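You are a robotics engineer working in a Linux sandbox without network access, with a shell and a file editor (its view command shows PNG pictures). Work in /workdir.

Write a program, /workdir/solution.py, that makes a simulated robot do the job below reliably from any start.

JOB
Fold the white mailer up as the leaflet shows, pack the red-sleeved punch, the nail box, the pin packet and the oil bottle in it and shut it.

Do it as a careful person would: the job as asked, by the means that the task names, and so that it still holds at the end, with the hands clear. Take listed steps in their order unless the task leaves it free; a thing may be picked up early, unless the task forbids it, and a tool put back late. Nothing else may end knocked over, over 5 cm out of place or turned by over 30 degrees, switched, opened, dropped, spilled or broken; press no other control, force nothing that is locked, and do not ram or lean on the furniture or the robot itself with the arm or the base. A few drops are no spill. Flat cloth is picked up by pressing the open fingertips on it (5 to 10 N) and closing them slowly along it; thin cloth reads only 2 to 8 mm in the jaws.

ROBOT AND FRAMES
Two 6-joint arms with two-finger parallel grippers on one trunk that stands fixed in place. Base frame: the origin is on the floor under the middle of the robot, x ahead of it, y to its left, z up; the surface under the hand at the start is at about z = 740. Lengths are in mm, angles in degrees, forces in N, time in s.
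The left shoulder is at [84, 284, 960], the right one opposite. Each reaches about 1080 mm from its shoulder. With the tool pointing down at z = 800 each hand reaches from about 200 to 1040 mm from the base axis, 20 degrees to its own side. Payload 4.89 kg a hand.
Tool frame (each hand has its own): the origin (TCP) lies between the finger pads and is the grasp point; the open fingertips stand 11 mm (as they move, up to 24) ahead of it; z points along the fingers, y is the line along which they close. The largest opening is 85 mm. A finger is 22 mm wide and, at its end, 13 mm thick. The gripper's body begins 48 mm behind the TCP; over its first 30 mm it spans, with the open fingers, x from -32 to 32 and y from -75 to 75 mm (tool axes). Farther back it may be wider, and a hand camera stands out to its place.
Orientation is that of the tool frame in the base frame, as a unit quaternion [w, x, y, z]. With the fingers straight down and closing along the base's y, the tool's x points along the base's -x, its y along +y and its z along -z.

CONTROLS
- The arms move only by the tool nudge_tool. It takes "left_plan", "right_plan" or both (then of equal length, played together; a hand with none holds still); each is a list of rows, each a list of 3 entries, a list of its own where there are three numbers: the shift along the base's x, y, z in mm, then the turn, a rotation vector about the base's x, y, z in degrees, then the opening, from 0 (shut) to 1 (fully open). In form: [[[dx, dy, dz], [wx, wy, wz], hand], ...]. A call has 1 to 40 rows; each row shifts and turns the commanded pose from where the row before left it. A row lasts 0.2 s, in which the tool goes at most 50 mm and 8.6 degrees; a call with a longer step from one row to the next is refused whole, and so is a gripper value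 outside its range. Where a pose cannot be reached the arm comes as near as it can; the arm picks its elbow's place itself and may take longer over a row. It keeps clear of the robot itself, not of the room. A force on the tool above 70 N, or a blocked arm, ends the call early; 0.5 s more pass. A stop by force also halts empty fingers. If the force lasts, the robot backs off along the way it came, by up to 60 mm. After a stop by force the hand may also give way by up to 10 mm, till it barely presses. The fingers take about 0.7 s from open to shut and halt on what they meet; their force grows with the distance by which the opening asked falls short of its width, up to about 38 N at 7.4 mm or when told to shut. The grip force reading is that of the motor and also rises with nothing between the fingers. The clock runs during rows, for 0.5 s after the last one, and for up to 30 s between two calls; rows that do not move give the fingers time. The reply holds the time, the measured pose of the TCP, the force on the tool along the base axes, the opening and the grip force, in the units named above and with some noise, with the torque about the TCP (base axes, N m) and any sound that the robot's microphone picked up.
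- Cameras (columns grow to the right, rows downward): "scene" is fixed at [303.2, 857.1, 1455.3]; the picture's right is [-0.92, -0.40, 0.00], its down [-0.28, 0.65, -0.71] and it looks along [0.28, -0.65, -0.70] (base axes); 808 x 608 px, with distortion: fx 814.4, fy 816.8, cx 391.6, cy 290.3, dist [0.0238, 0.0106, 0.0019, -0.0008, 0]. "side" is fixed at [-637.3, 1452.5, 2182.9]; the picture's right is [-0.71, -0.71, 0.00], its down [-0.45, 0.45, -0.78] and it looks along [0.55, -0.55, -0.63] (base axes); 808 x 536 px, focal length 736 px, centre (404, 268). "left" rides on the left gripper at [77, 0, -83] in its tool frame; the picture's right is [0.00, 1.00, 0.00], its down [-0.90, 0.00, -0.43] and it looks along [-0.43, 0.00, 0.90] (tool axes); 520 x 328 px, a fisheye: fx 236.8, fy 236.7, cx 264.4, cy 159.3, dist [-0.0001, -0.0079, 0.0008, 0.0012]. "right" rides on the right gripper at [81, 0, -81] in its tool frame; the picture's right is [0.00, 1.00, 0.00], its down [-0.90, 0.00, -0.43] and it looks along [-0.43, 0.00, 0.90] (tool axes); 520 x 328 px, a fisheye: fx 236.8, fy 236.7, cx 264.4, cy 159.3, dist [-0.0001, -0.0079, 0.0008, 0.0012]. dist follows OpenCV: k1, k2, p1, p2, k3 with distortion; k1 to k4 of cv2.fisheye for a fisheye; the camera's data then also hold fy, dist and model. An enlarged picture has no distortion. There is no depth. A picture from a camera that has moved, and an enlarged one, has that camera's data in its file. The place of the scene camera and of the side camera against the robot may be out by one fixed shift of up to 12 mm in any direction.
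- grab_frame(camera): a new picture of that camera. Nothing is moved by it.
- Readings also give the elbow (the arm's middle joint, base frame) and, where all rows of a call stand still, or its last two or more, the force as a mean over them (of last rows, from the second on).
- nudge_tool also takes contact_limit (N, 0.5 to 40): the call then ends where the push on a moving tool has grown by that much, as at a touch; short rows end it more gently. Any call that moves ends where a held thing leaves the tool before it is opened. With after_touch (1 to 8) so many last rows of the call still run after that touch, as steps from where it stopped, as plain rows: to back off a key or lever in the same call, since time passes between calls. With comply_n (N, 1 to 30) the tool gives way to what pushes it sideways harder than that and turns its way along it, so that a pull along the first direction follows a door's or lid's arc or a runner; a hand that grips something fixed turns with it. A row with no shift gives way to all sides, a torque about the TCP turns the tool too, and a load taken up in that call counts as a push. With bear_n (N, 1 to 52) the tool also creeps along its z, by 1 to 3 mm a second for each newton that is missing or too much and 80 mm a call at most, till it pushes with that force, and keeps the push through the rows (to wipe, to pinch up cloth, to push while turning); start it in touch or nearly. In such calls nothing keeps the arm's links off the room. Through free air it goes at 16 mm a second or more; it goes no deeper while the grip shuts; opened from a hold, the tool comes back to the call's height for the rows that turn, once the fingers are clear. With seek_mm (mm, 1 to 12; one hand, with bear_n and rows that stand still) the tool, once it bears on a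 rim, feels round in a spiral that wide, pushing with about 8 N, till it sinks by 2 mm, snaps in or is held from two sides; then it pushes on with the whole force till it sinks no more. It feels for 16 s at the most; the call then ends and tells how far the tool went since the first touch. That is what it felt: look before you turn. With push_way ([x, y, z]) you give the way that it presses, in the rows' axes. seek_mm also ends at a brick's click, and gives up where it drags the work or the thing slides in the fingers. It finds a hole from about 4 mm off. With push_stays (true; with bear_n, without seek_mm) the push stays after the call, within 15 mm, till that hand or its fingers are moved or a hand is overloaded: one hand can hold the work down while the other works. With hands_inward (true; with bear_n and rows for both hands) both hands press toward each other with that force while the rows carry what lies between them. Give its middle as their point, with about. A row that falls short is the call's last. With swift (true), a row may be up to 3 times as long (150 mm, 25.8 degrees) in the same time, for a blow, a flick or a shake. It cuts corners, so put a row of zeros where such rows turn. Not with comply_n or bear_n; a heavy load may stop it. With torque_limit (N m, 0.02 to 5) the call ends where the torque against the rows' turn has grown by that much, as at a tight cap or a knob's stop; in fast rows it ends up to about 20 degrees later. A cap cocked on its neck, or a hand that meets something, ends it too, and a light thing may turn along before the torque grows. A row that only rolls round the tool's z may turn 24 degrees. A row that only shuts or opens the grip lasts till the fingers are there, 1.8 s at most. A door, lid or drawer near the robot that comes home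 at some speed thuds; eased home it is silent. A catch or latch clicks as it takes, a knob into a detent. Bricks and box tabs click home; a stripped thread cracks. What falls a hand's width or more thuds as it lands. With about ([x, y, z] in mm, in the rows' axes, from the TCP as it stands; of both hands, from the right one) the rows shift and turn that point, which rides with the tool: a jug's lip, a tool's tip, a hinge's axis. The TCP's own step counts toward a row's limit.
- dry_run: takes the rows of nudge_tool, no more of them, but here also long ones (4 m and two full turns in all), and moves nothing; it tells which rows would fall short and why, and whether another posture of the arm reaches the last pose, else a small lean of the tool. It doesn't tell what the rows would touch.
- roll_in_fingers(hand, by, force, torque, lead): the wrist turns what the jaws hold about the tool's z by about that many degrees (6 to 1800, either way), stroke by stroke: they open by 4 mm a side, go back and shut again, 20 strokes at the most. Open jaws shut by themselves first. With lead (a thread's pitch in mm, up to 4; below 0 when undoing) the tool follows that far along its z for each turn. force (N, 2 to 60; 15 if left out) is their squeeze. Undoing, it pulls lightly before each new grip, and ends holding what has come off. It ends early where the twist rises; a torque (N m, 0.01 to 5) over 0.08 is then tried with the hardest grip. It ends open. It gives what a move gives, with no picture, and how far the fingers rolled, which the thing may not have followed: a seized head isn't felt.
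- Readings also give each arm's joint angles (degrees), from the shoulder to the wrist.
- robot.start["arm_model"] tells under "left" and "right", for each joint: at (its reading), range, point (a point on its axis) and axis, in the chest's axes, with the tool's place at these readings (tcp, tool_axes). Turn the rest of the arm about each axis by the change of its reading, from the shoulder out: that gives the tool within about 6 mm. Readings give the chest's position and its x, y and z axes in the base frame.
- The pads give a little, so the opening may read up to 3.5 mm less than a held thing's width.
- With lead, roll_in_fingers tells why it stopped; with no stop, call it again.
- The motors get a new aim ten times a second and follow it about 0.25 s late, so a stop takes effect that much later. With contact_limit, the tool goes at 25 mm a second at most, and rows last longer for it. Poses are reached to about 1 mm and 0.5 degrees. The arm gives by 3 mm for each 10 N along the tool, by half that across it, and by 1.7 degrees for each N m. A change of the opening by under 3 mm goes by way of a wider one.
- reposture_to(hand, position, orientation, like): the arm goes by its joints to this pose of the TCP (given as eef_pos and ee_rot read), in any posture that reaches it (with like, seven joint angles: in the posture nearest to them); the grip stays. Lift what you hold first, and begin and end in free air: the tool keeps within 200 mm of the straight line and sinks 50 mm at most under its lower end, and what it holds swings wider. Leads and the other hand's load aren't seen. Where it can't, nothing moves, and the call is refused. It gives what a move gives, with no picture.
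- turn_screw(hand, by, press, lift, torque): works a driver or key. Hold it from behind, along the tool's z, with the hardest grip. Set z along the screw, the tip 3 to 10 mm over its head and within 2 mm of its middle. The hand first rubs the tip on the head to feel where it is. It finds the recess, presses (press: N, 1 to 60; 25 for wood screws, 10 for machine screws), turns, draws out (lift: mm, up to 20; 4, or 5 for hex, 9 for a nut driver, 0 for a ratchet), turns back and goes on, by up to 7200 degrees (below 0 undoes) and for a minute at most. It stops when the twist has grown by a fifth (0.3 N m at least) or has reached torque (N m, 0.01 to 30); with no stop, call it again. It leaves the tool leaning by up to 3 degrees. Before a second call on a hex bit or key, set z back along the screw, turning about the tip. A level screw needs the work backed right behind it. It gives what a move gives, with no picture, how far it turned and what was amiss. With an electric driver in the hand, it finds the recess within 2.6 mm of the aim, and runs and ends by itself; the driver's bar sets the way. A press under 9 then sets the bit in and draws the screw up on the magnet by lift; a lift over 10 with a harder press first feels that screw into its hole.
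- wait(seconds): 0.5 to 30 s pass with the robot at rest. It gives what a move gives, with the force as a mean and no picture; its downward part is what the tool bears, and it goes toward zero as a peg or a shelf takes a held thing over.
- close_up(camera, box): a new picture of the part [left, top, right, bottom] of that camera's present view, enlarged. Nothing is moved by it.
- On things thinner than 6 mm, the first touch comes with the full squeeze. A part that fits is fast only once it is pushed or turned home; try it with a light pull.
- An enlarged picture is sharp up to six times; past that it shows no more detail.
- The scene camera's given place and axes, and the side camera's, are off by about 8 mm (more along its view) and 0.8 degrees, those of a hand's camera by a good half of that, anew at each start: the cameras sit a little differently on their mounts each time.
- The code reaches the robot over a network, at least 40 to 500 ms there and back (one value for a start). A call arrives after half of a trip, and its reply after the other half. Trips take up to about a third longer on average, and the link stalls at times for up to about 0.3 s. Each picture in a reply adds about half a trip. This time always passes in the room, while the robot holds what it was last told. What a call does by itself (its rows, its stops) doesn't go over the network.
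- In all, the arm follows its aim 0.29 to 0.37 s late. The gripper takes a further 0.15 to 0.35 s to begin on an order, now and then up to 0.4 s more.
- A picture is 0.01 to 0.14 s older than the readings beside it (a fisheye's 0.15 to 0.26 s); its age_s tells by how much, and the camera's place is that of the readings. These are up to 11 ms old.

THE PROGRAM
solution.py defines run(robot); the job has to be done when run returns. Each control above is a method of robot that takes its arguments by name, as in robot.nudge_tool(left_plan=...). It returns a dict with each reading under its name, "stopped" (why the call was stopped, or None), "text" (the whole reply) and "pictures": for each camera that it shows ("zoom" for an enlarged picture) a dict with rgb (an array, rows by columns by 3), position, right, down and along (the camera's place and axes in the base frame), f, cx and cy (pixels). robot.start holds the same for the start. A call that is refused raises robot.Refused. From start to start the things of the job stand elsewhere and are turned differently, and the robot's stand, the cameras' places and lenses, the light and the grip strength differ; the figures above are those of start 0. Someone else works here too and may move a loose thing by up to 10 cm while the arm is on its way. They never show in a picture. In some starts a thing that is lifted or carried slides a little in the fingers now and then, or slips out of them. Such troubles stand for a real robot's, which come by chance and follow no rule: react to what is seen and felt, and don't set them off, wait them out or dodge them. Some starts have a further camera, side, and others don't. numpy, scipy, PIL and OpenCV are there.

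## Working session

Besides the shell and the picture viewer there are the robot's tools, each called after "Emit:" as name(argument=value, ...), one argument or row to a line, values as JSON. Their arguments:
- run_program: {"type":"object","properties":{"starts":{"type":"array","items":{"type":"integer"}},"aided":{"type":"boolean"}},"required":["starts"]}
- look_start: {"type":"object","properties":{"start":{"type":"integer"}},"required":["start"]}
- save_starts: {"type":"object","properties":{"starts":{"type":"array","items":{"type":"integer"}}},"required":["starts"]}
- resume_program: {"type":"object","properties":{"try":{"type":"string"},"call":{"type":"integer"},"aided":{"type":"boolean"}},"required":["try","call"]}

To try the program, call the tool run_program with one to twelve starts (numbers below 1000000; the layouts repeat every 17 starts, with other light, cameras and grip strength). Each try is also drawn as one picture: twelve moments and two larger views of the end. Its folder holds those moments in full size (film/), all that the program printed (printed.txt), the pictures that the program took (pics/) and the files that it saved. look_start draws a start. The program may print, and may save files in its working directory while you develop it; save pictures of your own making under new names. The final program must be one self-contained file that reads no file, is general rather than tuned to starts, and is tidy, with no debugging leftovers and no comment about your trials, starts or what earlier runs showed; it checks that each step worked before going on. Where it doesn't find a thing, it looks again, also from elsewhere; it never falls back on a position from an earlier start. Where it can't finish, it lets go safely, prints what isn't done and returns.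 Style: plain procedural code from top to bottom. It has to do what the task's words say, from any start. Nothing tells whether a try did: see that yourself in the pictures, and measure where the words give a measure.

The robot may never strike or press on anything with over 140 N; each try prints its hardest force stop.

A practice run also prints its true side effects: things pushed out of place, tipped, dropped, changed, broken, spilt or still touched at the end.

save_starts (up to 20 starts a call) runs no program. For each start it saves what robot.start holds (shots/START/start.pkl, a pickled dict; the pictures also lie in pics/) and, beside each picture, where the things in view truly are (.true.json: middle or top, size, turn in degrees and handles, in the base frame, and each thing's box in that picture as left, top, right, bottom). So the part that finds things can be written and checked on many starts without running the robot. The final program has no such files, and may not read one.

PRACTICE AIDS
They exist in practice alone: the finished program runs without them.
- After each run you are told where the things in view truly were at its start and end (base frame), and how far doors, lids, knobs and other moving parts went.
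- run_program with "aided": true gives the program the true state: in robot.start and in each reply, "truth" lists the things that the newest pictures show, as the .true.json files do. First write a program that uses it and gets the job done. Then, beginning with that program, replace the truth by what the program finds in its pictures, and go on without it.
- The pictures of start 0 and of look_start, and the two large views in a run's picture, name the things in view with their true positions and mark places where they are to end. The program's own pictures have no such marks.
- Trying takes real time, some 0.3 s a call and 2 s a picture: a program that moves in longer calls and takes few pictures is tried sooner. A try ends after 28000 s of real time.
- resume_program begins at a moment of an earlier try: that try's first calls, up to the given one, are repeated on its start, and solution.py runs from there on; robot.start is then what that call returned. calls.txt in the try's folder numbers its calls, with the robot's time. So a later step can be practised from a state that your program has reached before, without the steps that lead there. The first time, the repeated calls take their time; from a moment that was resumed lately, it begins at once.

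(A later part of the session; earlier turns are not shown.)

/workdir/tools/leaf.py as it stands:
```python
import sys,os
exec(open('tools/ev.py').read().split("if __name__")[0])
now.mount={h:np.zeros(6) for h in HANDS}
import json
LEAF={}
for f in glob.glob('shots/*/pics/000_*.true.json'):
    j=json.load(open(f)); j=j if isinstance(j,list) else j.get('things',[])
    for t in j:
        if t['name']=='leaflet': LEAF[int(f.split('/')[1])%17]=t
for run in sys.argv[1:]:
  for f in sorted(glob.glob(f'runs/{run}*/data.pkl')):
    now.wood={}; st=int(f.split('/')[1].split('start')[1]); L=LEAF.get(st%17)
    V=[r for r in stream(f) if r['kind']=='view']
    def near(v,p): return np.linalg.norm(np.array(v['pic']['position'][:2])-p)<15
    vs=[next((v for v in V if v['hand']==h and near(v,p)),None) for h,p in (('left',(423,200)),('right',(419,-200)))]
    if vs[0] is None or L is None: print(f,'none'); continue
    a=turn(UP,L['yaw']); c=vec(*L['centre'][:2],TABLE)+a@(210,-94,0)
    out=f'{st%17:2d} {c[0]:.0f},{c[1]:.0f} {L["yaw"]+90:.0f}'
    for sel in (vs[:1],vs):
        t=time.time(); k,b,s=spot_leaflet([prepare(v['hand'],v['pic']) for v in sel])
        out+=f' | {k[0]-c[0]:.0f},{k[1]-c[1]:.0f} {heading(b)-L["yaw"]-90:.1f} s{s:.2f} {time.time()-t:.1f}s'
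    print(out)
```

Emit:
run_program(
  starts=[10,15,27,32],
  aided=true,
)

```text
start 10: the program ran to its end; ended at 346 s after 165 calls; force stops 1, the hardest at 70 N; side effects: none; picture: runs/086_start10/film.png
truly, at the start (base frame, mm): white mailer middle [650.0, -16.0, 743.0], turned -44.0 degrees; red-sleeved punch middle [500.0, -309.0, 762.0], turned 8.0 degrees; white mailer inside top [653.0, -13.0, 745.0], turned -44.0 degrees; nail box middle [463.0, 291.0, 751.0], turned 98.0 degrees; pin packet middle [528.0, 397.0, 749.0], turned -179.0 degrees; oil bottle middle [644.0, 333.0, 749.0], turned -32.0 degrees; white mailer right front ear middle [682.0, -171.0, 745.0], turned to -0.0 degrees (shut 90.0, open 0.0); white mailer right wall top middle [774.0, -137.0, 744.0], turned to -0.5 degrees (shut 90.0, open 0.0); white mailer right inner wall middle [798.0, -160.0, 743.0], turned to -0.1 degrees (shut 90.0, open 0.0); white mailer right outer wall middle [750.0, -113.0, 744.0], turned to -1.5 degrees (shut 90.0, open 0.0); white mailer front wall middle [588.0, -80.0, 743.0], turned to 0.1 degrees (shut 90.0, open 0.0); punch rest middle [500.0, -308.0, 745.0], turned 8.0 degrees; white mailer right back ear middle [805.0, -44.0, 745.0], turned to -0.3 degrees (shut 90.0, open 0.0); leaflet middle [844.0, 379.0, 873.0], turned -91.0 degrees; white mailer left lid wing middle [689.0, 195.0, 742.0], turned to -0.0 degrees (shut 90.0, open 0.0); white mailer back wall middle [713.0, 48.0, 743.0], turned to 0.2 degrees (shut 90.0, open 0.0)
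truly, at the end (base frame, mm): white mailer middle [706.0, 91.0, 747.0], turned 11.0 degrees; red-sleeved punch middle [500.0, -309.0, 762.0], turned 8.0 degrees; white mailer inside top [705.0, 95.0, 748.0], turned 11.0 degrees; nail box middle [447.0, 213.0, 751.0], turned 93.0 degrees; pin packet middle [428.0, 266.0, 749.0], turned -176.0 degrees; oil bottle middle [498.0, 270.0, 749.0], turned 17.0 degrees; leaflet middle [366.0, 376.0, 873.0], turned 4.0 degrees; white mailer left lid wing middle [554.0, 243.0, 746.0], turned to -1.3 degrees (shut 90.0, open 0.0); white mailer left back ear middle [560.0, 153.0, 742.0], turned to 2.6 degrees (shut 90.0, open 0.0); punch rest middle [500.0, -308.0, 745.0], turned 8.0 degrees; white mailer left wall top middle [536.0, 58.0, 741.0], turned to 0.3 degrees (shut 90.0, open 0.0); white mailer left inner wall middle [503.0, 52.0, 742.0], turned to 0.2 degrees (shut 90.0, open 0.0); white mailer left outer wall middle [569.0, 65.0, 742.0], turned to 2.5 degrees (shut 90.0, open 0.0); white mailer lid middle [671.0, 265.0, 752.0], turned to 4.1 degrees (shut 90.0, open 0.0); white mailer back wall middle [688.0, 179.0, 747.0], turned to 0.7 degrees (shut 90.0, open 0.0); white mailer tuck flap middle [655.0, 348.0, 760.0], turned to 1.1 degrees (shut 90.0, open 0.0)
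truly, parts that move: white mailer right front ear turns from 90 (shut) to 0 (open) degrees: -0 at the start, -0 to -0 on the way, -0 at the end; white mailer right wall top turns from 90 (shut) to 0 (open) degrees: -0.5 at the start, -0.5 to -0.5 on the way, -0.5 at the end; white mailer right inner wall turns from 90 (shut) to 0 (open) degrees: -0.1 at the start, -0.1 to -0.1 on the way, -0.1 at the end; white mailer right outer wall turns from 90 (shut) to 0 (open) degrees: -1.5 at the start, -1.5 to -1.5 on the way, -1.5 at the end; white mailer front wall turns from 90 (shut) to 0 (open) degrees: 0.1 at the start, 0.1 to 0.1 on the way, 0.1 at the end; white mailer right back ear turns from 90 (shut) to 0 (open) degrees: -0.3 at the start, -0.3 to -0.3 on the way, -0.3 at the end; white mailer left lid wing turns from 90 (shut) to 0 (open) degrees: -0 at the start, -0 to -0 on the way, -0 at the end; white mailer back wall turns from 90 (shut) to 0 (open) degrees: 0.2 at the start, 0.2 to 0.2 on the way, 0.2 at the end
push_leaflet_off: stopped in row 4 (left hand): the force on the tool passed its limit at 70 N (the readings are from after the stop); the commanded pose is now the measured one
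slide_blank_off: the left hand missed the slots
slide_blank_off: the left hand missed the slots
shift_thing: the left hand met something in its way
shift_thing: the oil bottle was not found
shift_thing: the oil bottle was not found
Stopped because the oil bottle could not be moved aside. Not done: folding the mailer, packing the punch, packing the nail box, packing the pin packet, packing the oil bottle, shutting the lid.

start 15: the program ran to its end; ended at 543 s after 218 calls; force stops 0; side effects: none; picture: runs/086_start15/film.png
truly, at the start (base frame, mm): white mailer middle [673.0, -43.0, 743.0], turned -116.0 degrees; red-sleeved punch middle [755.0, -332.0, 762.0], turned 172.0 degrees; white mailer inside top [676.0, -45.0, 745.0], turned -116.0 degrees; nail box middle [452.0, 122.0, 751.0], turned -111.0 degrees; pin packet middle [527.0, 29.0, 749.0], turned 101.0 degrees; oil bottle middle [641.0, 225.0, 749.0], turned 2.0 degrees; leaflet middle [861.0, 334.0, 873.0], turned -89.0 degrees; white mailer right inner wall middle [581.0, -228.0, 743.0], turned to -0.0 degrees (shut 90.0, open 0.0); white mailer left inner wall middle [764.0, 142.0, 744.0], turned to 0.9 degrees (shut 90.0, open 0.0); white mailer right wall top middle [596.0, -198.0, 743.0], turned to -0.1 degrees (shut 90.0, open 0.0); white mailer left wall top middle [750.0, 112.0, 743.0], turned to -0.0 degrees (shut 90.0, open 0.0); white mailer left front ear middle [652.0, 114.0, 742.0], turned to 0.3 degrees (shut 90.0, open 0.0); white mailer right outer wall middle [611.0, -168.0, 743.0], turned to -0.0 degrees (shut 90.0, open 0.0); white mailer left outer wall middle [734.0, 82.0, 743.0], turned to -0.0 degrees (shut 90.0, open 0.0); white mailer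 right back ear middle [693.0, -200.0, 745.0], turned to -0.0 degrees (shut 90.0, open 0.0); white mailer right front ear middle [536.0, -121.0, 742.0], turned to 0.1 degrees (shut 90.0, open 0.0)
truly, at the end (base frame, mm): white mailer middle [569.0, -18.0, 742.0], turned -90.0 degrees; red-sleeved punch middle [753.0, -345.0, 762.0], turned 166.0 degrees; white mailer inside top [573.0, -18.0, 743.0], turned -90.0 degrees; nail box middle [459.0, 299.0, 751.0], turned 60.0 degrees; pin packet middle [626.0, 346.0, 749.0], turned 120.0 degrees; oil bottle middle [676.0, 246.0, 749.0], turned -60.0 degrees; white mailer tuck flap middle [831.0, -17.0, 742.0], turned to 0.1 degrees (shut 90.0, open 0.0); white mailer lid middle [747.0, -18.0, 742.0], turned to 0.2 degrees (shut 90.0, open 0.0); white mailer right lid wing middle [748.0, -137.0, 742.0], turned to 1.3 degrees (shut 90.0, open 0.0); white mailer left lid wing middle [747.0, 102.0, 741.0], turned to -0.0 degrees (shut 90.0, open 0.0); white mailer back wall middle [659.0, -18.0, 742.0], turned to -0.3 degrees (shut 90.0, open 0.0); white mailer left inner wall middle [569.0, 188.0, 743.0], turned to 0.9 degrees (shut 90.0, open 0.0); white mailer right back ear middle [658.0, -149.0, 742.0], turned to 1.1 degrees (shut 90.0, open 0.0); white mailer left wall top middle [569.0, 155.0, 742.0], turned to 0.7 degrees (shut 90.0, open 0.0); white mailer left front ear middle [481.0, 113.0, 742.0], turned to 0.5 degrees (shut 90.0, open 0.0); white mailer left outer wall middle [569.0, 121.0, 742.0], turned to 0.3 degrees (shut 90.0, open 0.0)
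truly, parts that move: white mailer right inner wall turns from 90 (shut) to 0 (open) degrees: -0 at the start, -0 to -0 on the way, -0 at the end; white mailer left inner wall turns from 90 (shut) to 0 (open) degrees: 0.9 at the start, 0.9 to 0.9 on the way, 0.9 at the end; white mailer right wall top turns from 90 (shut) to 0 (open) degrees: -0.1 at the start, -0.1 to -0.1 on the way, -0.1 at the end; white mailer left wall top turns from 90 (shut) to 0 (open) degrees: -0 at the start, -0 to -0 on the way, -0 at the end; white mailer left front ear turns from 90 (shut) to 0 (open) degrees: 0.3 at the start, 0.3 to 0.3 on the way, 0.3 at the end; white mailer right outer wall turns from 90 (shut) to 0 (open) degrees: -0 at the start, -0 to -0 on the way, -0 at the end; white mailer left outer wall turns from 90 (shut) to 0 (open) degrees: -0 at the start, -0 to -0 on the way, -0 at the end; white mailer right back ear turns from 90 (shut) to 0 (open) degrees: -0 at the start, -0 to -0 on the way, -0 at the end
push_leaflet_off: the right hand lost its hold
Stopped because enough. Not done: folding the mailer, packing the punch, packing the nail box, packing the pin packet, packing the oil bottle, shutting the lid.

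start 27: the program ran to its end; ended at 328 s after 156 calls; force stops 1, the hardest at 70 N; side effects: set box does not stay where it was left; picture: runs/086_start27/film.png
truly, at the start (base frame, mm): white mailer middle [650.0, -16.0, 743.0], turned -44.0 degrees; red-sleeved punch middle [500.0, -309.0, 762.0], turned 8.0 degrees; white mailer inside top [653.0, -13.0, 745.0], turned -44.0 degrees; nail box middle [463.0, 291.0, 751.0], turned 98.0 degrees; pin packet middle [528.0, 397.0, 749.0], turned -179.0 degrees; oil bottle middle [644.0, 333.0, 749.0], turned -32.0 degrees; leaflet middle [844.0, 379.0, 873.0], turned -91.0 degrees; white mailer front wall middle [588.0, -80.0, 743.0], turned to 0.1 degrees (shut 90.0, open 0.0); white mailer right front ear middle [682.0, -171.0, 745.0], turned to -0.0 degrees (shut 90.0, open 0.0); white mailer left lid wing middle [689.0, 195.0, 742.0], turned to -0.0 degrees (shut 90.0, open 0.0); white mailer left front ear middle [495.0, 12.0, 742.0], turned to 0.9 degrees (shut 90.0, open 0.0); punch rest middle [500.0, -308.0, 745.0], turned 8.0 degrees; white mailer right outer wall middle [749.0, -113.0, 744.0], turned to -1.5 degrees (shut 90.0, open 0.0); white mailer left back ear middle [618.0, 139.0, 742.0], turned to 0.7 degrees (shut 90.0, open 0.0); white mailer left outer wall middle [550.0, 81.0, 742.0], turned to 0.8 degrees (shut 90.0, open 0.0); white mailer right wall top middle [774.0, -137.0, 744.0], turned to -0.5 degrees (shut 90.0, open 0.0)
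truly, at the end (base frame, mm): white mailer middle [706.0, 92.0, 747.0], turned 13.0 degrees; red-sleeved punch middle [500.0, -309.0, 762.0], turned 8.0 degrees; white mailer inside top [705.0, 96.0, 749.0], turned 13.0 degrees; nail box middle [426.0, 206.0, 751.0], turned 145.0 degrees; pin packet middle [367.0, 212.0, 749.0], turned -85.0 degrees; oil bottle middle [485.0, 235.0, 749.0], turned 3.0 degrees; leaflet middle [361.0, 370.0, 873.0], turned 5.0 degrees; white mailer left lid wing middle [550.0, 240.0, 746.0], turned to -2.5 degrees (shut 90.0, open 0.0); white mailer left back ear middle [559.0, 149.0, 742.0], turned to 2.2 degrees (shut 90.0, open 0.0); white mailer lid middle [667.0, 265.0, 753.0], turned to 3.8 degrees (shut 90.0, open 0.0); white mailer tuck flap middle [648.0, 347.0, 760.0], turned to 0.6 degrees (shut 90.0, open 0.0); white mailer left inner wall middle [505.0, 47.0, 742.0], turned to 0.3 degrees (shut 90.0, open 0.0); white mailer left wall top middle [537.0, 54.0, 742.0], turned to 0.3 degrees (shut 90.0, open 0.0); white mailer left outer wall middle [570.0, 61.0, 742.0], turned to 2.8 degrees (shut 90.0, open 0.0); white mailer back wall middle [686.0, 179.0, 748.0], turned to 0.8 degrees (shut 90.0, open 0.0); white mailer left front ear middle [597.0, -23.0, 742.0], turned to 2.6 degrees (shut 90.0, open 0.0)
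truly, parts that move: white mailer front wall turns from 90 (shut) to 0 (open) degrees: 0.1 at the start, 0.1 to 0.1 on the way, 0.1 at the end; white mailer right front ear turns from 90 (shut) to 0 (open) degrees: -0 at the start, -0 to -0 on the way, -0 at the end; white mailer left lid wing turns from 90 (shut) to 0 (open) degrees: -0 at the start, -0 to -0 on the way, -0 at the end; white mailer left front ear turns from 90 (shut) to 0 (open) degrees: 0.9 at the start, 0.9 to 0.9 on the way, 0.9 at the end; white mailer right outer wall turns from 90 (shut) to 0 (open) degrees: -1.5 at the start, -1.5 to -1.5 on the way, -1.5 at the end; white mailer left back ear turns from 90 (shut) to 0 (open) degrees: 0.7 at the start, 0.7 to 0.7 on the way, 0.7 at the end; white mailer left outer wall turns from 90 (shut) to 0 (open) degrees: 0.8 at the start, 0.8 to 0.8 on the way, 0.8 at the end; white mailer right wall top turns from 90 (shut) to 0 (open) degrees: -0.5 at the start, -0.5 to -0.5 on the way, -0.5 at the end
go_to: stopped in row 9 (left hand): the force on the tool passed its limit at 70 N (the readings are from after the stop); the commanded pose is now the measured one
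push_leaflet_off: the blank was not seen clearly
slide_blank_off: the left hand missed the slots
slide_blank_off: the left hand missed the slots
shift_thing: stopped in row 2 (left hand): the arm was blocked (forearm on something outside); the commanded pose is now the measured one
shift_thing: the left hand met something in its way
shift_thing: the left hand met something in its way
Stopped because the oil bottle could not be moved aside. Not done: folding the mailer, packing the punch, packing the nail box, packing the pin packet, packing the oil bottle, shutting the lid.

start 32: the program ran to its end; ended at 620 s after 221 calls; force stops 0; side effects: none; picture: runs/086_start32/film.png
truly, at the start (base frame, mm): white mailer middle [673.0, -43.0, 743.0], turned -116.0 degrees; red-sleeved punch middle [755.0, -332.0, 762.0], turned 172.0 degrees; white mailer inside top [676.0, -45.0, 745.0], turned -116.0 degrees; nail box middle [452.0, 122.0, 751.0], turned -111.0 degrees; pin packet middle [527.0, 29.0, 749.0], turned 101.0 degrees; oil bottle middle [641.0, 225.0, 749.0], turned 1.0 degrees; leaflet middle [861.0, 334.0, 873.0], turned -89.0 degrees; white mailer right inner wall middle [581.0, -228.0, 743.0], turned to -0.0 degrees (shut 90.0, open 0.0); white mailer right wall top middle [596.0, -198.0, 743.0], turned to -0.1 degrees (shut 90.0, open 0.0); white mailer right front ear middle [535.0, -122.0, 742.0], turned to 0.1 degrees (shut 90.0, open 0.0); white mailer right outer wall middle [611.0, -168.0, 743.0], turned to -0.0 degrees (shut 90.0, open 0.0); white mailer left inner wall middle [764.0, 141.0, 744.0], turned to 0.8 degrees (shut 90.0, open 0.0); white mailer right back ear middle [693.0, -200.0, 745.0], turned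 to -0.0 degrees (shut 90.0, open 0.0); white mailer left front ear middle [652.0, 113.0, 742.0], turned to 0.3 degrees (shut 90.0, open 0.0); white mailer left wall top middle [750.0, 112.0, 743.0], turned to -0.0 degrees (shut 90.0, open 0.0); white mailer front wall middle [593.0, -4.0, 742.0], turned to 1.5 degrees (shut 90.0, open 0.0)
truly, at the end (base frame, mm): white mailer middle [569.0, -18.0, 742.0], turned -90.0 degrees; red-sleeved punch middle [752.0, -358.0, 762.0], turned 159.0 degrees; white mailer inside top [573.0, -18.0, 743.0], turned -90.0 degrees; nail box middle [460.0, 300.0, 751.0], turned -120.0 degrees; pin packet middle [625.0, 345.0, 749.0], turned 121.0 degrees; oil bottle middle [675.0, 248.0, 749.0], turned -60.0 degrees; white mailer tuck flap middle [831.0, -18.0, 742.0], turned to 0.0 degrees (shut 90.0, open 0.0); white mailer lid middle [747.0, -18.0, 742.0], turned to 0.2 degrees (shut 90.0, open 0.0); white mailer right lid wing middle [748.0, -137.0, 742.0], turned to 0.8 degrees (shut 90.0, open 0.0); white mailer left lid wing middle [748.0, 102.0, 742.0], turned to -0.0 degrees (shut 90.0, open 0.0); white mailer back wall middle [659.0, -18.0, 742.0], turned to -0.3 degrees (shut 90.0, open 0.0); white mailer right back ear middle [657.0, -149.0, 742.0], turned to 0.0 degrees (shut 90.0, open 0.0); white mailer left inner wall middle [570.0, 189.0, 743.0], turned to -0.1 degrees (shut 90.0, open 0.0); white mailer left wall top middle [570.0, 155.0, 742.0], turned to 0.1 degrees (shut 90.0, open 0.0); white mailer left front ear middle [481.0, 114.0, 742.0], turned to 0.6 degrees (shut 90.0, open 0.0); white mailer left back ear middle [658.0, 113.0, 742.0], turned to 0.2 degrees (shut 90.0, open 0.0)
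truly, parts that move: white mailer right inner wall turns from 90 (shut) to 0 (open) degrees: -0 at the start, -0 to -0 on the way, -0 at the end; white mailer right wall top turns from 90 (shut) to 0 (open) degrees: -0.1 at the start, -0.1 to -0.1 on the way, -0.1 at the end; white mailer right front ear turns from 90 (shut) to 0 (open) degrees: 0.1 at the start, 0.1 to 0.1 on the way, 0.1 at the end; white mailer right outer wall turns from 90 (shut) to 0 (open) degrees: -0 at the start, -0 to -0 on the way, -0 at the end; white mailer left inner wall turns from 90 (shut) to 0 (open) degrees: 0.8 at the start, 0.8 to 0.8 on the way, 0.8 at the end; white mailer right back ear turns from 90 (shut) to 0 (open) degrees: -0 at the start, -0 to -0 on the way, -0 at the end; white mailer left front ear turns from 90 (shut) to 0 (open) degrees: 0.3 at the start, 0.3 to 0.3 on the way, 0.3 at the end; white mailer left wall top turns from 90 (shut) to 0 (open) degrees: -0 at the start, -0 to -0 on the way, -0 at the end
push_leaflet_off: the right hand lost its hold
shift_thing: the left hand missed the nail box
Stopped because enough. Not done: folding the mailer, packing the punch, packing the nail box, packing the pin packet, packing the oil bottle, shutting the lid.
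```

```bash
cd /workdir; for s in 10 15; do echo == $s; cut -c1-190 runs/086_start$s/log.txt | awk '!/ R /||NR<14||NR%4==0' | head -62; done;  for s in 27 32; do echo == $s; grep -v ' R ' runs/086_start$s/log.txt | cut -c1-170 | head -24; done
```

```text
== 10
0 0s find at 648,-18 -44.3 err 0.5,-2.8,7.5 -0.3  [0.99 2.5]
0 0s leaflet 741,179 -2.3 pinched 35 true 744,171 -1.0
1 7s R 692,-244,1006 -0,-0,0 85.2 L 498,127,784 -0,-0,-1 M 660,-8,744 -42.0 left:507,131,742 lid:779,123,745
2 10s    * press_at:267 row 1 (left hand): the force on the tool changed by as much as was as
2 10s R 692,-244,1006 -0,0,-0 85.2 L 498,130,766 -0,1,-0 M 659,-5,744 -42.0 left:507,134,741 lid:779,126,745
3 12s R 692,-244,1006 1,0,-0 85.2 L 498,129,766 -1,2,12 M 660,-2,745 -42.0 left:507,135,741 lid:779,130,746
4 17s R 681,-124,1061 1,-0,-0 85.2 L 498,129,766 1,0,10 M 663,1,746 -41.0 left:507,136,741 lid:779,136,748
6 23s R 681,-125,1061 0,1,0 85.2 L 498,129,766 0,0,11 M 668,9,745 -38.0 left:507,137,741 lid:778,148,746
8 27s R 680,-126,1129 -1,-1,-1 85.2 L 498,129,766 -2,2,13 M 672,16,748 -36.0 left:506,138,741 lid:777,159,750
10 32s R 695,-99,1061 0,-1,0 85.2 L 498,130,766 -1,3,9 M 675,21,748 -35.0 left:507,139,741 lid:777,166,750
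12 39s R 696,-97,1061 -0,-0,0 85.2 L 498,129,766 -1,0,9 M 681,29,746 -33.0 left:508,140,741 lid:777,178,750
14 43s R 694,-98,1131 -0,-0,-0 85.2 L 498,129,766 1,-0,6 M 685,36,746 -31.0 left:508,141,741 lid:776,189,749
16 48s R 705,-79,1061 1,1,-1 85.2 L 498,129,766 -1,2,11 M 689,45,745 -29.0 left:508,144,741 lid:774,201,749
21 59s calibrate at 693,57 -25.6 err 1.1,-8.6,0.4 0.4  [0.66 1.0] [0.63 0.9] [0.76 0.9] [0.80 0.9] [0.88 0.9]
24 68s    * bear:262 row 4 (left hand): the force on the tool passed its limit at 70 N (th
24 68s R 606,98,768 -0,0,-1 48.1 L 499,129,765 2,0,1 M 686,70,743 -27.0 left:503,165,741 lid:767,227,747
26 68s PRINT push_leaflet_off: stopped in row 4 (left hand): the force on the tool passed its limit at 70 N (the readings are from after the stop); the commanded pose is now the measured one
32 80s find at 657,51 -18.5 err -4.1,-2.5,5.5 -0.5  [0.95 0.7]
32 80s leaflet 933,5 -1.5 pinched 0 true 661,288 63.0
59 135s calibrate at 706,124 11.9 err 0.0,1.1,0.8 -0.1  [0.63 0.6] [0.63 0.7] [0.85 0.5] [0.85 0.5] [0.99 0.5]
65 144s things punch 470,-311 m2.6 h32 err -2.6,2.2 1 | nail box 446,238 m2.5 h22 err -2.5,1.3 0 | pin packet 429,292 m3.3 h18 err 1.7,1.2 -177 | oil bottle 486,292 m4.5 h18 err -1.7,-1.3 -5
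70 165s PRINT slide_blank_off: the left hand missed the slots
75 176s find at 703,119 12.2 err -3.1,-0.0,4.9 0.2  [0.96 0.8]
79 186s leaflet 924,221 -0.8 pinched 0 true 580,322 95.0
88 202s calibrate at 706,117 11.7 err 1.6,1.0,0.7 -0.3  [1.00 0.5]
94 211s   spot punch NONE
97 215s things punch 471,-312 m2.6 h32 err -1.7,1.1 0 | nail box 449,234 m2.3 h22 err 3.9,-2.3 1 | pin packet 432,287 m3.2 h18 err -1.0,-5.0 -176 | oil bottle 487,288 m4.2 h18 err 1.2,3.8 -4
102 235s    * bear:262 row 18 (left hand): the held thing left the tool; the commanded pose 
103 236s    * bear:262 row 1 (left hand): the held thing left the tool; the commanded pose i
104 238s PRINT slide_blank_off: the left hand missed the slots
109 248s find at 705,108 11.0 err 0.1,0.7,3.2 -0.0  [0.96 0.7]
113 258s leaflet 924,224 -0.8 pinched 0 true 591,308 94.0
122 274s calibrate at 706,91 8.3 err 1.3,3.7,0.5 0.3  [0.98 0.5]
128 283s things punch 474,-310 m2.7 h32 err 0.8,2.6 -1 | nail box 449,218 m1.5 h22 err 1.6,-1.9 -1 | pin packet 434,272 m2.5 h18 err 0.1,-2.9 -178 | oil bottle 491,274 m3.1 h18 err 0.7,2.1 -
128 283s place 490,-10
128 283s place 430,-130
128 283s place 620,-250
128 283s shift oil bottle 520,540 90
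130 296s   spot oil bottle 488,272 m4.2 h18 err 3.2,-0.7 0
131 298s    * pick:1057  the left forearm leant on something, up to 26 N
132 300s    * feel_along:256 row 1 (left hand): the force on the tool changed by as much as was as
132 300s PRINT shift_thing: the left hand met something in its way
134 304s shift oil bottle 520,540 90
136 307s   spot oil bottle NONE
136 307s   spot oil bottle NONE
139 311s   spot oil bottle NONE
142 315s   spot oil bottle NONE
145 320s   spot oil bottle NONE
148 324s PRINT shift_thing: the oil bottle was not found
149 324s shift oil bottle 520,540 90
151 328s   spot oil bottle NONE
151 328s   spot oil bottle NONE
154 332s   spot oil bottle NONE
157 336s   spot oil bottle NONE
160 340s   spot oil bottle NONE
163 344s PRINT shift_thing: the oil bottle was not found
165 344s PRINT Stopped because the oil bottle could not be moved aside. Not done: folding the mailer, packing the punch, packing the nail box, packing the pin packet, packing the oil bottle,
== 15
0 0s find at 676,-46 -116.2 err 1.5,4.1,-1.2 -0.2  [0.98 2.4]
0 0s leaflet 771,116 0.8 pinched 60 true 768,122 1.0
1 8s R 544,-302,992 0,-1,0 85.0 L 697,6,785 -0,1,0 M 675,-41,743 -116.0 left:766,144,743 lid:834,-120,744
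2 10s    * press_at:267 row 1 (left hand): the force on the tool changed by as much as was as
2 10s R 544,-302,992 -0,-0,-0 85.0 L 696,8,768 0,0,1 M 676,-41,743 -116.0 left:767,144,743 lid:835,-120,744
3 12s R 543,-302,992 0,-0,0 85.0 L 698,8,765 -2,0,10 M 676,-41,742 -116.0 left:767,144,747 lid:835,-119,742
4 16s R 716,-206,1061 -0,0,1 85.0 L 698,8,765 -2,1,12 M 677,-41,742 -116.0 left:767,144,747 lid:836,-119,742
6 22s R 716,-206,1060 0,-0,-0 85.0 L 698,7,765 -2,-0,11 M 677,-41,742 -116.0 left:767,144,748 lid:836,-119,742
8 26s R 715,-206,1130 -0,-0,-1 85.0 L 698,7,765 -0,-0,10 M 677,-41,742 -116.0 left:767,144,747 lid:836,-119,742
9 26s calibrate at 677,-41 -115.9 err 0.3,-0.0,-0.1 0.1  [0.99 1.0]
10 31s R 631,-138,788 -0,0,-0 48.2 L 698,8,765 -0,-1,10 M 677,-41,742 -116.0
11 33s R 630,-137,769 -0,0,0 48.2 L 698,8,765 2,-1,8 M 677,-40,742 -116.0
12 35s R 630,-137,763 -3,-1,6 49.0 L 698,8,765 -1,-0,10 M 677,-40,741 -116.0
15 46s R 629,-138,764 -5,-4,26 36.7 L 695,7,870 -0,0,0 M 678,-40,742 -116.0
17 49s leaflet 768,122 -4.5 pinched 55 true 768,122 1.0
19 55s    * push_leaflet_off:1511 row 1 (left hand): the force on the tool changed by as much as was as
22 59s R 630,-138,764 -2,-2,24 36.7 L 770,148,769 -0,0,0 M 678,-39,743 -116.0 left:767,146,748
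26 64s R 630,-138,764 -3,-2,24 36.7 L 770,168,770 -0,0,0 M 678,-39,743 -116.0 left:767,146,748
30 73s R 632,-136,764 5,13,23 36.7 L 769,178,770 -6,-17,1 M 679,-34,744 -115.0 left:765,153,748
34 85s R 633,-132,764 9,18,26 36.7 L 770,184,770 -9,-23,1 M 680,-31,744 -115.0 left:765,156,748
38 97s R 634,-132,764 10,21,26 36.7 L 770,188,771 -8,-24,0 M 680,-30,744 -114.0 left:765,158,748
42 110s R 635,-130,765 11,23,25 36.7 L 770,193,770 -7,-25,2 M 680,-29,744 -114.0 left:765,159,748
46 122s R 635,-130,765 11,23,26 36.7 L 770,197,771 -9,-24,1 M 680,-29,744 -114.0 left:765,159,748
50 134s R 635,-130,765 11,23,27 36.7 L 770,198,770 -8,-24,0 M 680,-29,744 -114.0 left:764,159,748
54 147s R 633,-131,765 11,25,26 36.7 L 771,205,771 -9,-25,1 M 680,-28,744 -114.0 left:764,160,748
58 159s R 633,-130,765 10,25,26 36.7 L 770,209,770 -8,-22,1 M 680,-28,744 -114.0 left:764,160,748
62 172s R 634,-130,765 11,25,26 36.7 L 772,214,770 -8,-22,0 M 680,-28,744 -114.0 left:763,161,748
66 184s R 633,-131,765 6,19,29 36.8 L 771,221,771 -9,-21,2 M 679,-28,744 -114.0 left:762,161,748
70 196s R 634,-130,765 9,23,24 36.2 L 772,228,771 -7,-19,2 M 679,-27,744 -114.0 left:762,161,749
74 209s R 634,-130,765 9,25,27 35.7 L 773,230,772 -10,-24,3 M 680,-27,744 -114.0 left:763,162,749
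77 213s PRINT push_leaflet_off: the right hand lost its hold
83 227s find at 675,-28 -111.8 err 2.0,-1.1,4.8 0.2  [1.00 0.7]
83 227s leaflet 741,188 -6.8 pinched 10 true 748,193 -6.0
85 235s    * press_at:267 row 1 (left hand): the force on the tool changed by as much as was as
86 237s R 500,-201,1120 0,0,-1 85.4 L 692,26,767 0,1,8 M 677,-27,742 -112.0 left:754,164,747 lid:842,-93,742
92 251s calibrate at 678,-28 -111.6 err 0.7,-0.0,-0.1 0.4  [1.00 1.0]
96 264s R 639,-130,764 -2,-3,5 36.9 L 692,27,764 0,1,10 M 678,-27,741 -112.0
100 273s leaflet 744,185 -7.5 pinched 15 true 748,193 -6.0
102 278s    * push_leaflet_off:1511 row 1 (left hand): the force on the tool changed by as much as was as
103 280s R 639,-128,763 -5,-1,25 36.9 L 753,199,770 -1,0,0 M 679,-26,743 -112.0 left:756,165,748
107 285s R 638,-130,765 -3,-2,24 36.9 L 754,220,770 -0,1,0 M 679,-26,743 -112.0 left:756,165,748
111 290s R 639,-127,764 -1,2,24 36.9 L 754,236,771 -3,-11,-0 M 680,-24,744 -111.0 left:755,168,750
115 301s R 640,-120,762 8,19,25 36.9 L 757,244,771 -6,-20,2 M 681,-18,744 -111.0 left:755,175,750
119 313s R 642,-121,763 8,22,26 36.9 L 756,248,771 -7,-23,2 M 681,-16,745 -111.0 left:754,176,751
123 326s R 639,-126,814 0,1,-0 48.4 L 720,250,891 0,-1,1 M 676,-25,741 -112.0 left:752,167,743
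127 332s find at 675,-24 -111.5 err -0.2,-0.9,2.6 0.5  [1.00 0.7]
127 332s leaflet 741,215 -7.5 pinched 0 true 748,193 -6.0
136 350s calibrate at 677,-24 -111.6 err -1.1,0.3,-0.0 0.4  [1.00 0.4]
142 358s things punch 786,-334 m1.7 h32 err -4.0,-2.6 -1 | nail box 454,122 m1.6 h22 err -0.6,1.5 -180 | pin packet 529,29 m2.9 h18 err -0.1,-2.0 -1 | oil bottle 631,224 m2.4 h18 err 0.2,-1.
152 388s find at 676,-131 -111.4 err -0.8,-1.0,2.8 -0.4  [0.99 0.7]
152 388s leaflet 741,215 -7.5 pinched 0 true 748,193 -6.0
161 406s calibrate at 678,-131 -111.2 err -1.7,0.5,0.1 -0.2  [1.00 0.4]
167 414s things punch 782,-350 m1.6 h32 err -3.8,-2.4 0 | nail box 453,121 m1.8 h22 err 0.3,1.5 -180 | pin packet 527,30 m3.0 h18 err 1.2,-0.7 -1 | oil bottle 630,225 m4.0 h18 err -1.3,0.4 -
167 414s place 570,-20
167 414s place 570,-20
167 414s place 590,-20
167 414s shift oil bottle 670,255 120
169 424s   spot oil bottle 630,225 m3.3 h18 err -1.3,0.4 1
176 439s shift nail box 460,300 60
178 444s   spot nail box 450,122 m2.1 h22 err 1.0,-1.4 -179
185 461s shift pin packet 625,345 120
187 468s   spot pin packet 526,29 m2.2 h18 err -0.3,1.0 0
== 27
0 0s find at 646,-13 -44.5 err -5.3,-0.6,3.0 -0.5  [0.99 2.6]
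2 8s leaflet 744,185 -0.8 pinched 35 true 744,171 -1.0
4 13s    * press_at:267 row 1 (left hand): the force on the tool changed by as much as was as
10 28s    * go_to:683 row 9 (left hand): the force on the tool passed its limit at 70 N (th
10 28s PRINT go_to: stopped in row 9 (left hand): the force on the tool passed its limit at 70 N (the readings are from after the stop); the commanded pose is now the mea
38 93s calibrate at 571,8 -18.3 err -9.5,-18.9,-2.1 -5.3  [0.74 1.0] [0.81 1.0] [0.69 1.0] [0.72 1.0] [0.85 1.1] [0.84 1.1] [0.65 0.8] [0.66 0.8] [0.56 1.1] [0.57 1.2]
39 93s PRINT push_leaflet_off: the blank was not seen clearly
44 101s find at 639,64 -2.3 err -6.6,-5.3,6.1 -0.3  [0.98 2.7]
44 101s leaflet 930,35 -1.5 pinched 0 true 575,299 81.0
62 137s calibrate at 706,87 7.8 err 0.5,3.9,0.2 -0.2  [0.84 0.5] [0.84 0.5] [0.99 0.5]
68 145s   spot pin packet NONE
71 148s things punch 471,-310 m2.9 h32 err -1.3,3.2 -1 | nail box 424,242 m2.8 h22 err 1.3,-5.0 -1 | pin packet 366,248 m2.4 h18 err -0.4,1.6 179 | oil bottle 468,269 m3.
74 160s    * press_at:267 row 1 (left hand): the force on the tool changed by as much as was as
76 168s    * bear:262 row 19 (left hand): the held thing left the tool; the commanded pose 
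77 169s PRINT slide_blank_off: the left hand missed the slots
82 180s find at 705,101 11.8 err -0.7,-0.6,8.8 -0.2  [0.97 0.7]
86 191s leaflet 930,209 -1.5 pinched 0 true 588,290 94.0
95 206s calibrate at 706,72 8.5 err 2.2,5.6,0.2 0.5  [0.98 0.5]
101 213s   spot pin packet NONE
104 217s things punch 472,-310 m2.9 h32 err -1.2,2.8 0 | nail box 427,229 m2.7 h22 err 1.6,-6.0 0 | pin packet 369,233 m2.3 h18 err -1.2,2.7 -180 | oil bottle 473,255 m3.
107 229s    * press_at:267 row 1 (left hand): the force on the tool changed by as much as was as
109 237s PRINT slide_blank_off: the left hand missed the slots
114 248s find at 705,67 12.0 err -0.9,0.9,8.2 0.0  [0.96 0.7]
118 258s leaflet 924,206 -0.8 pinched 0 true 595,266 91.0
== 32
0 0s find at 669,-44 -116.4 err 2.5,-3.2,2.9 -0.4  [0.99 2.5]
0 0s leaflet 765,122 0.8 pinched 55 true 768,122 1.0
9 28s calibrate at 675,-42 -116.0 err 1.9,-0.8,0.1 -0.0  [0.99 1.0]
17 53s leaflet 765,131 -5.2 pinched 45 true 768,122 1.0
19 59s    * push_leaflet_off:1511 row 1 (left hand): the force on the tool changed by as much as was as
73 227s    * push_leaflet_off:1516 row 12 (right hand): the held thing left the tool; the commanded pose
75 227s PRINT push_leaflet_off: the right hand lost its hold
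81 240s find at 675,-35 -114.2 err 0.3,-3.1,5.4 -0.2  [1.00 0.7]
81 240s leaflet 753,182 -5.2 pinched 10 true 760,181 -5.0
83 251s    * press_at:267 row 1 (left hand): the force on the tool changed by as much as was as
90 268s calibrate at 678,-38 -114.1 err 1.7,0.1,0.1 -0.1  [0.99 1.0]
98 294s leaflet 762,191 -6.0 pinched 0 true 760,181 -5.0
100 300s    * push_leaflet_off:1511 row 1 (left hand): the force on the tool changed by as much as was as
121 356s find at 674,-33 -114.1 err 0.7,-2.8,0.5 -0.1  [1.00 0.7]
121 356s leaflet 756,209 -6.0 pinched 0 true 760,181 -5.0
130 378s calibrate at 677,-35 -114.1 err 0.8,0.3,0.2 -0.1  [1.00 0.4]
136 387s things punch 785,-335 m1.7 h32 err -3.1,-1.0 -1 | nail box 452,122 m1.6 h22 err 0.2,-0.1 -179 | pin packet 527,29 m2.4 h18 err 0.3,0.4 -2 | oil bottle 630,223 m2
146 420s find at 676,-142 -114.3 err 0.2,-2.3,4.6 -0.3  [1.00 0.7]
146 420s leaflet 756,203 -6.0 pinched 0 true 760,181 -5.0
155 440s calibrate at 678,-143 -114.3 err 0.0,0.1,0.3 -0.3  [1.00 0.4]
161 449s things punch 780,-369 m1.6 h32 err -2.7,-0.4 0 | nail box 451,121 m1.6 h22 err 1.0,-0.4 -180 | pin packet 525,30 m2.8 h18 err 1.0,1.3 -1 | oil bottle 629,224 m3.
161 449s place 570,-20
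161 449s place 570,-20
161 449s place 590,-20
```

View /workdir/runs/086_start10/film.png

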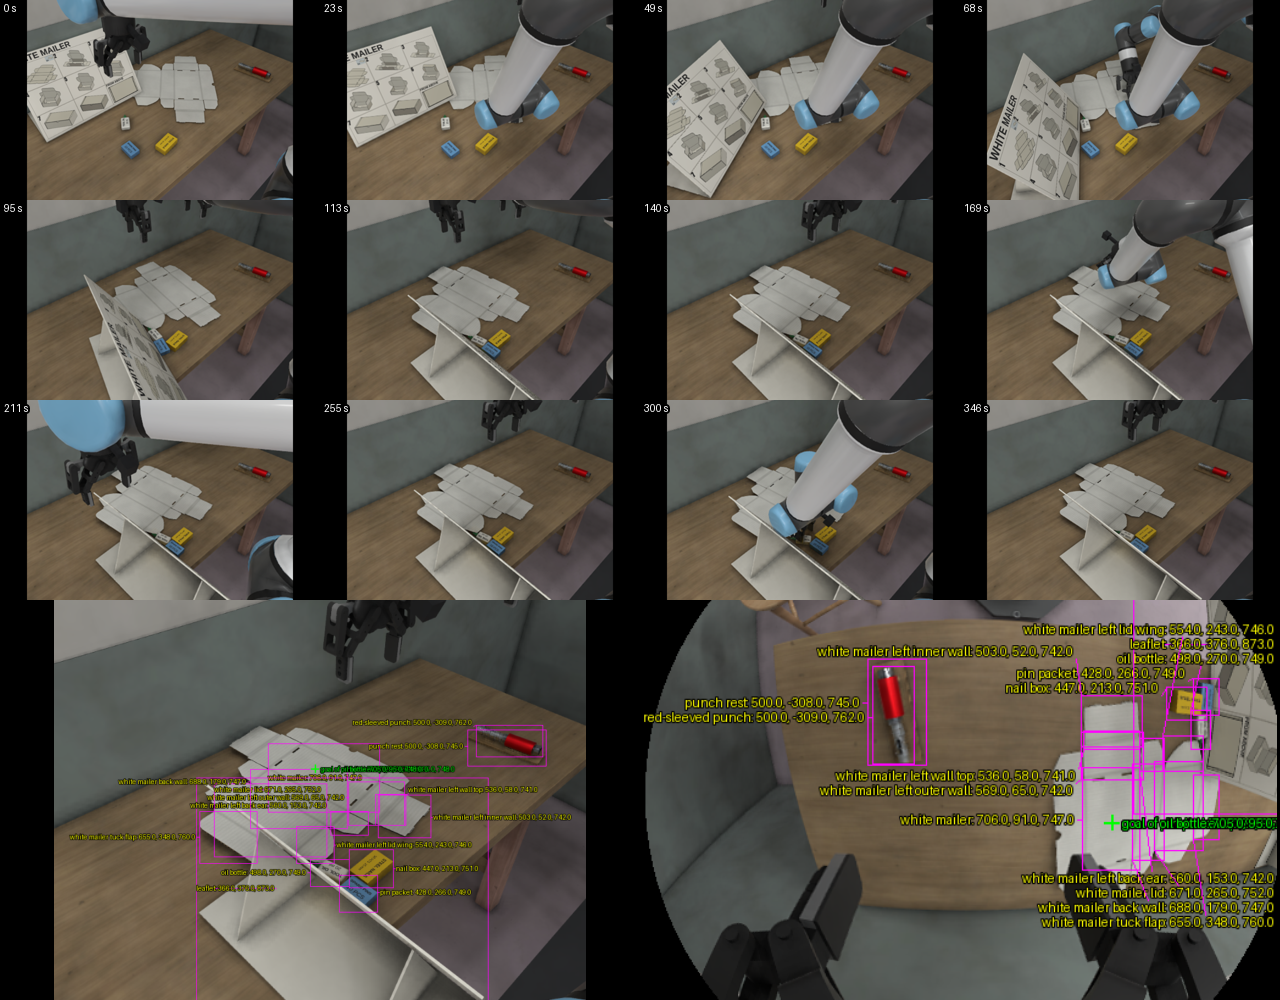

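```bash
cd /workdir; cat e/leaf.py | head -60; for s in 10 15; do cut -c1-170 runs/080_start$s/log.txt | awk 'NR<8||NR%2==0' | head -34; done
```

```text
def init(robot):
    vars(now).update(robot=robot, reply=robot.start, held={}, clicks=0, rehearsal=None, wood={}, calibrated=False,
                     mount={hand: np.zeros(6) for hand in HANDS}, side=1, things={})
    now.aim = {hand: (*measured(hand), min(FULL, width(hand))) for hand in HANDS}
def corner():
    L = DEV.T['leaflet']; a = turn(UP, L['yaw'])
    return vec(*L['centre'][:2], TABLE) + a @ (210, -96.5, 0), a
def zoom(hand, point, half=45):
    v = prepare(hand, now.robot.grab_frame(camera=hand)['pictures'][hand]); x, y = project(v, point)
    now.robot.close_up(camera=hand, box=[int(b) for b in (max(0, x - half), max(0, y - .7 * half), min(520, x + half), min(328, y + .7 * half))])
def real_run(robot):
    init(robot); robot.grab_frame(camera='scene')
    c, a = corner()
    back, side = a[:, 1], a[:, 0]
    e, n = back * sin(27.5) + UP * cos(27.5), -back * cos(27.5) + UP * sin(27.5)
    axes = pointing(e, -side * cos(20) - e * sin(20))
    def at_board(depth, opening, rows=1): return tip_at(c + e * 65 - side * depth, axes, opening, rows)
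    lax = leaning(25, -back - 0.3 * side)
    def tip(z): return tip_at(c - 14 * back - 8 * side + z * UP, lax, 0)
    move({'right': over('right', at_board(-50, 50), 170), 'left': over('left', tip(50), 170)})
    move({'right': [at_board(26, 50, 3), at_board(26, 0, 5), stay(2)]})
    log('grip', width('right'), fm(force('right')), fm(force('left')))
    def state(d):
        m = DEV.T['white mailer']
        log(d, 'R', fm(force('right')), width('right'), 'L', fm(force('left')), 'M', fm(m['centre']), m['yaw'], *[f"{k}:{fm(DEV.T[k]['centre'])}" for k in ('left inner wall', 'lid', 'leaflet') if k in DEV.T and DEV.T[k]['t'] == DEV.t])
    move({'left': [tip(18)]}, contact_limit=5); state('L')
    lift = 0
    for d in range(22):
        by = float(np.clip((12 - force('left')[2]) * 0.5, 0, 5)) * (lift < 45); lift += by
        try: move({'right': [shifted('right', by * UP, 3), stay(12)]})
        except Trouble as t: log(t)
        state(f'{lift:.0f}')
    robot.grab_frame(camera='left'); robot.grab_frame(camera='right'); scene_shot(300)
def withdraw(): scene_shot(300)
3 11s grip 3.8 1,-1,0 -0,0,-0
4 13s L R 2,1,0 3.8 L 0,0,-0 M 663,-7,745 -41.0 left inner wall:509,129,742 lid:781,126,746
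5 17s 5 R 0,-1,-1 3.2 L 1,-0,-0 M 673,-11,750 -40.0 left inner wall:514,120,742 lid:786,126,753
6 21s 10 R 0,0,2 3.2 L -0,1,1 M 687,-15,758 -36.0 left inner wall:522,107,742 lid:792,127,762
7 25s 15 R 1,-2,0 3.2 L -0,0,0 M 673,-17,760 -40.0 left inner wall:516,114,742 lid:786,120,766
8 29s 20 R -1,0,-4 3.2 L -0,0,1 M 666,-20,759 -41.0 left inner wall:511,115,742 lid:782,115,765
9 33s 25 R -1,1,-6 3.2 L 0,-1,-0 M 670,-25,759 -40.0 lid:783,112,765 leaflet:830,395,882
10 37s 30 R 4,-1,-3 2.8 L -6,-0,6 M 676,-30,761 -38.0 left inner wall:515,96,741 lid:785,110,766 leaflet:829,395,883
12 44s 35 R 4,1,-7 3.3 L -5,-1,6 M 690,-41,764 -35.0 left inner wall:521,75,741 lid:790,106,770 leaflet:828,394,885
14 52s 43 R 6,-1,-9 3.3 L -6,1,6 M 718,-48,771 -28.0 lid:800,109,776 leaflet:826,397,887
16 60s 46 R 7,1,-7 3.8 L -6,0,8 M 719,-50,773 -28.0 left inner wall:540,45,742 lid:801,107,778 leaflet:826,396,889
18 68s 46 R 7,-1,-8 3.8 L -5,-0,4 M 719,-51,772 -28.0 left inner wall:539,44,742 lid:801,106,777 leaflet:827,396,888
20 76s 46 R 8,-2,-5 3.8 L -10,3,11 M 718,-52,772 -28.0 left inner wall:539,44,742 lid:801,105,776 leaflet:827,396,888
22 84s 46 R 7,0,-7 4.0 L -6,-1,6 M 716,-63,753 -29.0 left inner wall:536,36,744 lid:801,92,762 leaflet:825,397,889
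24 92s 46 R 6,0,-6 4.0 L -5,-0,5 M 716,-63,753 -29.0 left inner wall:536,36,743 lid:801,92,762 leaflet:824,397,889
26 99s 46 R 5,-0,-7 4.0 L -6,-1,5 M 716,-63,753 -29.0 left inner wall:536,36,743 lid:801,92,762 leaflet:824,397,889
3 10s grip 3.8 1,0,0 -1,-0,-0
4 12s L R 1,-1,0 3.8 L -0,-1,0 M 675,-42,744 -116.0 left inner wall:765,143,744 lid:834,-120,744 leaflet:862,335,874
5 16s 5 R 0,0,-2 3.4 L -0,0,-0 M 678,-44,747 -116.0 left inner wall:767,142,748 lid:838,-120,751 leaflet:858,336,878
6 20s 10 R 0,0,-2 3.4 L -1,-1,0 M 680,-45,749 -115.0 left inner wall:768,142,752 lid:840,-120,756 leaflet:857,338,881
7 23s 15 R 2,-2,-6 2.7 L -1,1,4 M 675,-44,754 -117.0 left inner wall:768,140,755 lid:832,-124,773 leaflet:853,338,883
8 27s 19 R 0,-1,-6 3.1 L -2,3,10 M 662,-42,755 -120.0 left inner wall:765,137,755 lid:815,-130,775 leaflet:848,337,883
9 31s 20 R 2,-2,-7 2.7 L 2,-0,3 M 658,-40,753 -121.0 left inner wall:765,137,755 lid:809,-131,770 leaflet:849,337,883
10 34s 24 R 2,-1,-5 2.7 L -1,1,4 M 646,-36,754 -124.0 left inner wall:763,134,755 lid:792,-136,775 leaflet:846,336,883
12 42s 29 R 1,-0,-8 3.7 L -4,1,7 M 633,-32,754 -128.0 left inner wall:760,130,755 lid:771,-141,772 leaflet:844,335,884
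14 49s 33 R 4,-0,-10 3.7 L -3,1,9 M 627,-31,755 -130.0 left inner wall:759,127,756 lid:762,-145,776 leaflet:844,334,886
16 56s 36 R 5,-1,-10 3.7 L -5,1,9 M 622,-31,755 -131.0 left inner wall:758,124,757 lid:754,-147,777 leaflet:843,334,886
18 64s 39 R 5,-1,-10 3.4 L -5,1,10 M 624,-34,756 -131.0 left inner wall:759,122,757 lid:758,-149,779 leaflet:840,334,888
20 71s 41 R 4,-1,-10 3.4 L -5,1,10 M 630,-39,757 -129.0 left inner wall:760,121,758 lid:766,-150,782 leaflet:839,334,889
22 79s 43 R 6,0,-11 4.0 L -3,1,8 M 638,-46,759 -127.0 left inner wall:762,119,759 lid:779,-150,788 leaflet:835,335,891
24 86s 45 R 4,-1,-11 4.3 L -5,2,10 M 640,-49,759 -127.0 left inner wall:762,116,759 lid:780,-154,790 leaflet:833,334,891
26 94s 45 R 4,-1,-11 4.1 L -5,1,9 M 648,-55,759 -124.0 left inner wall:763,116,759 lid:793,-153,788 leaflet:835,334,890
```

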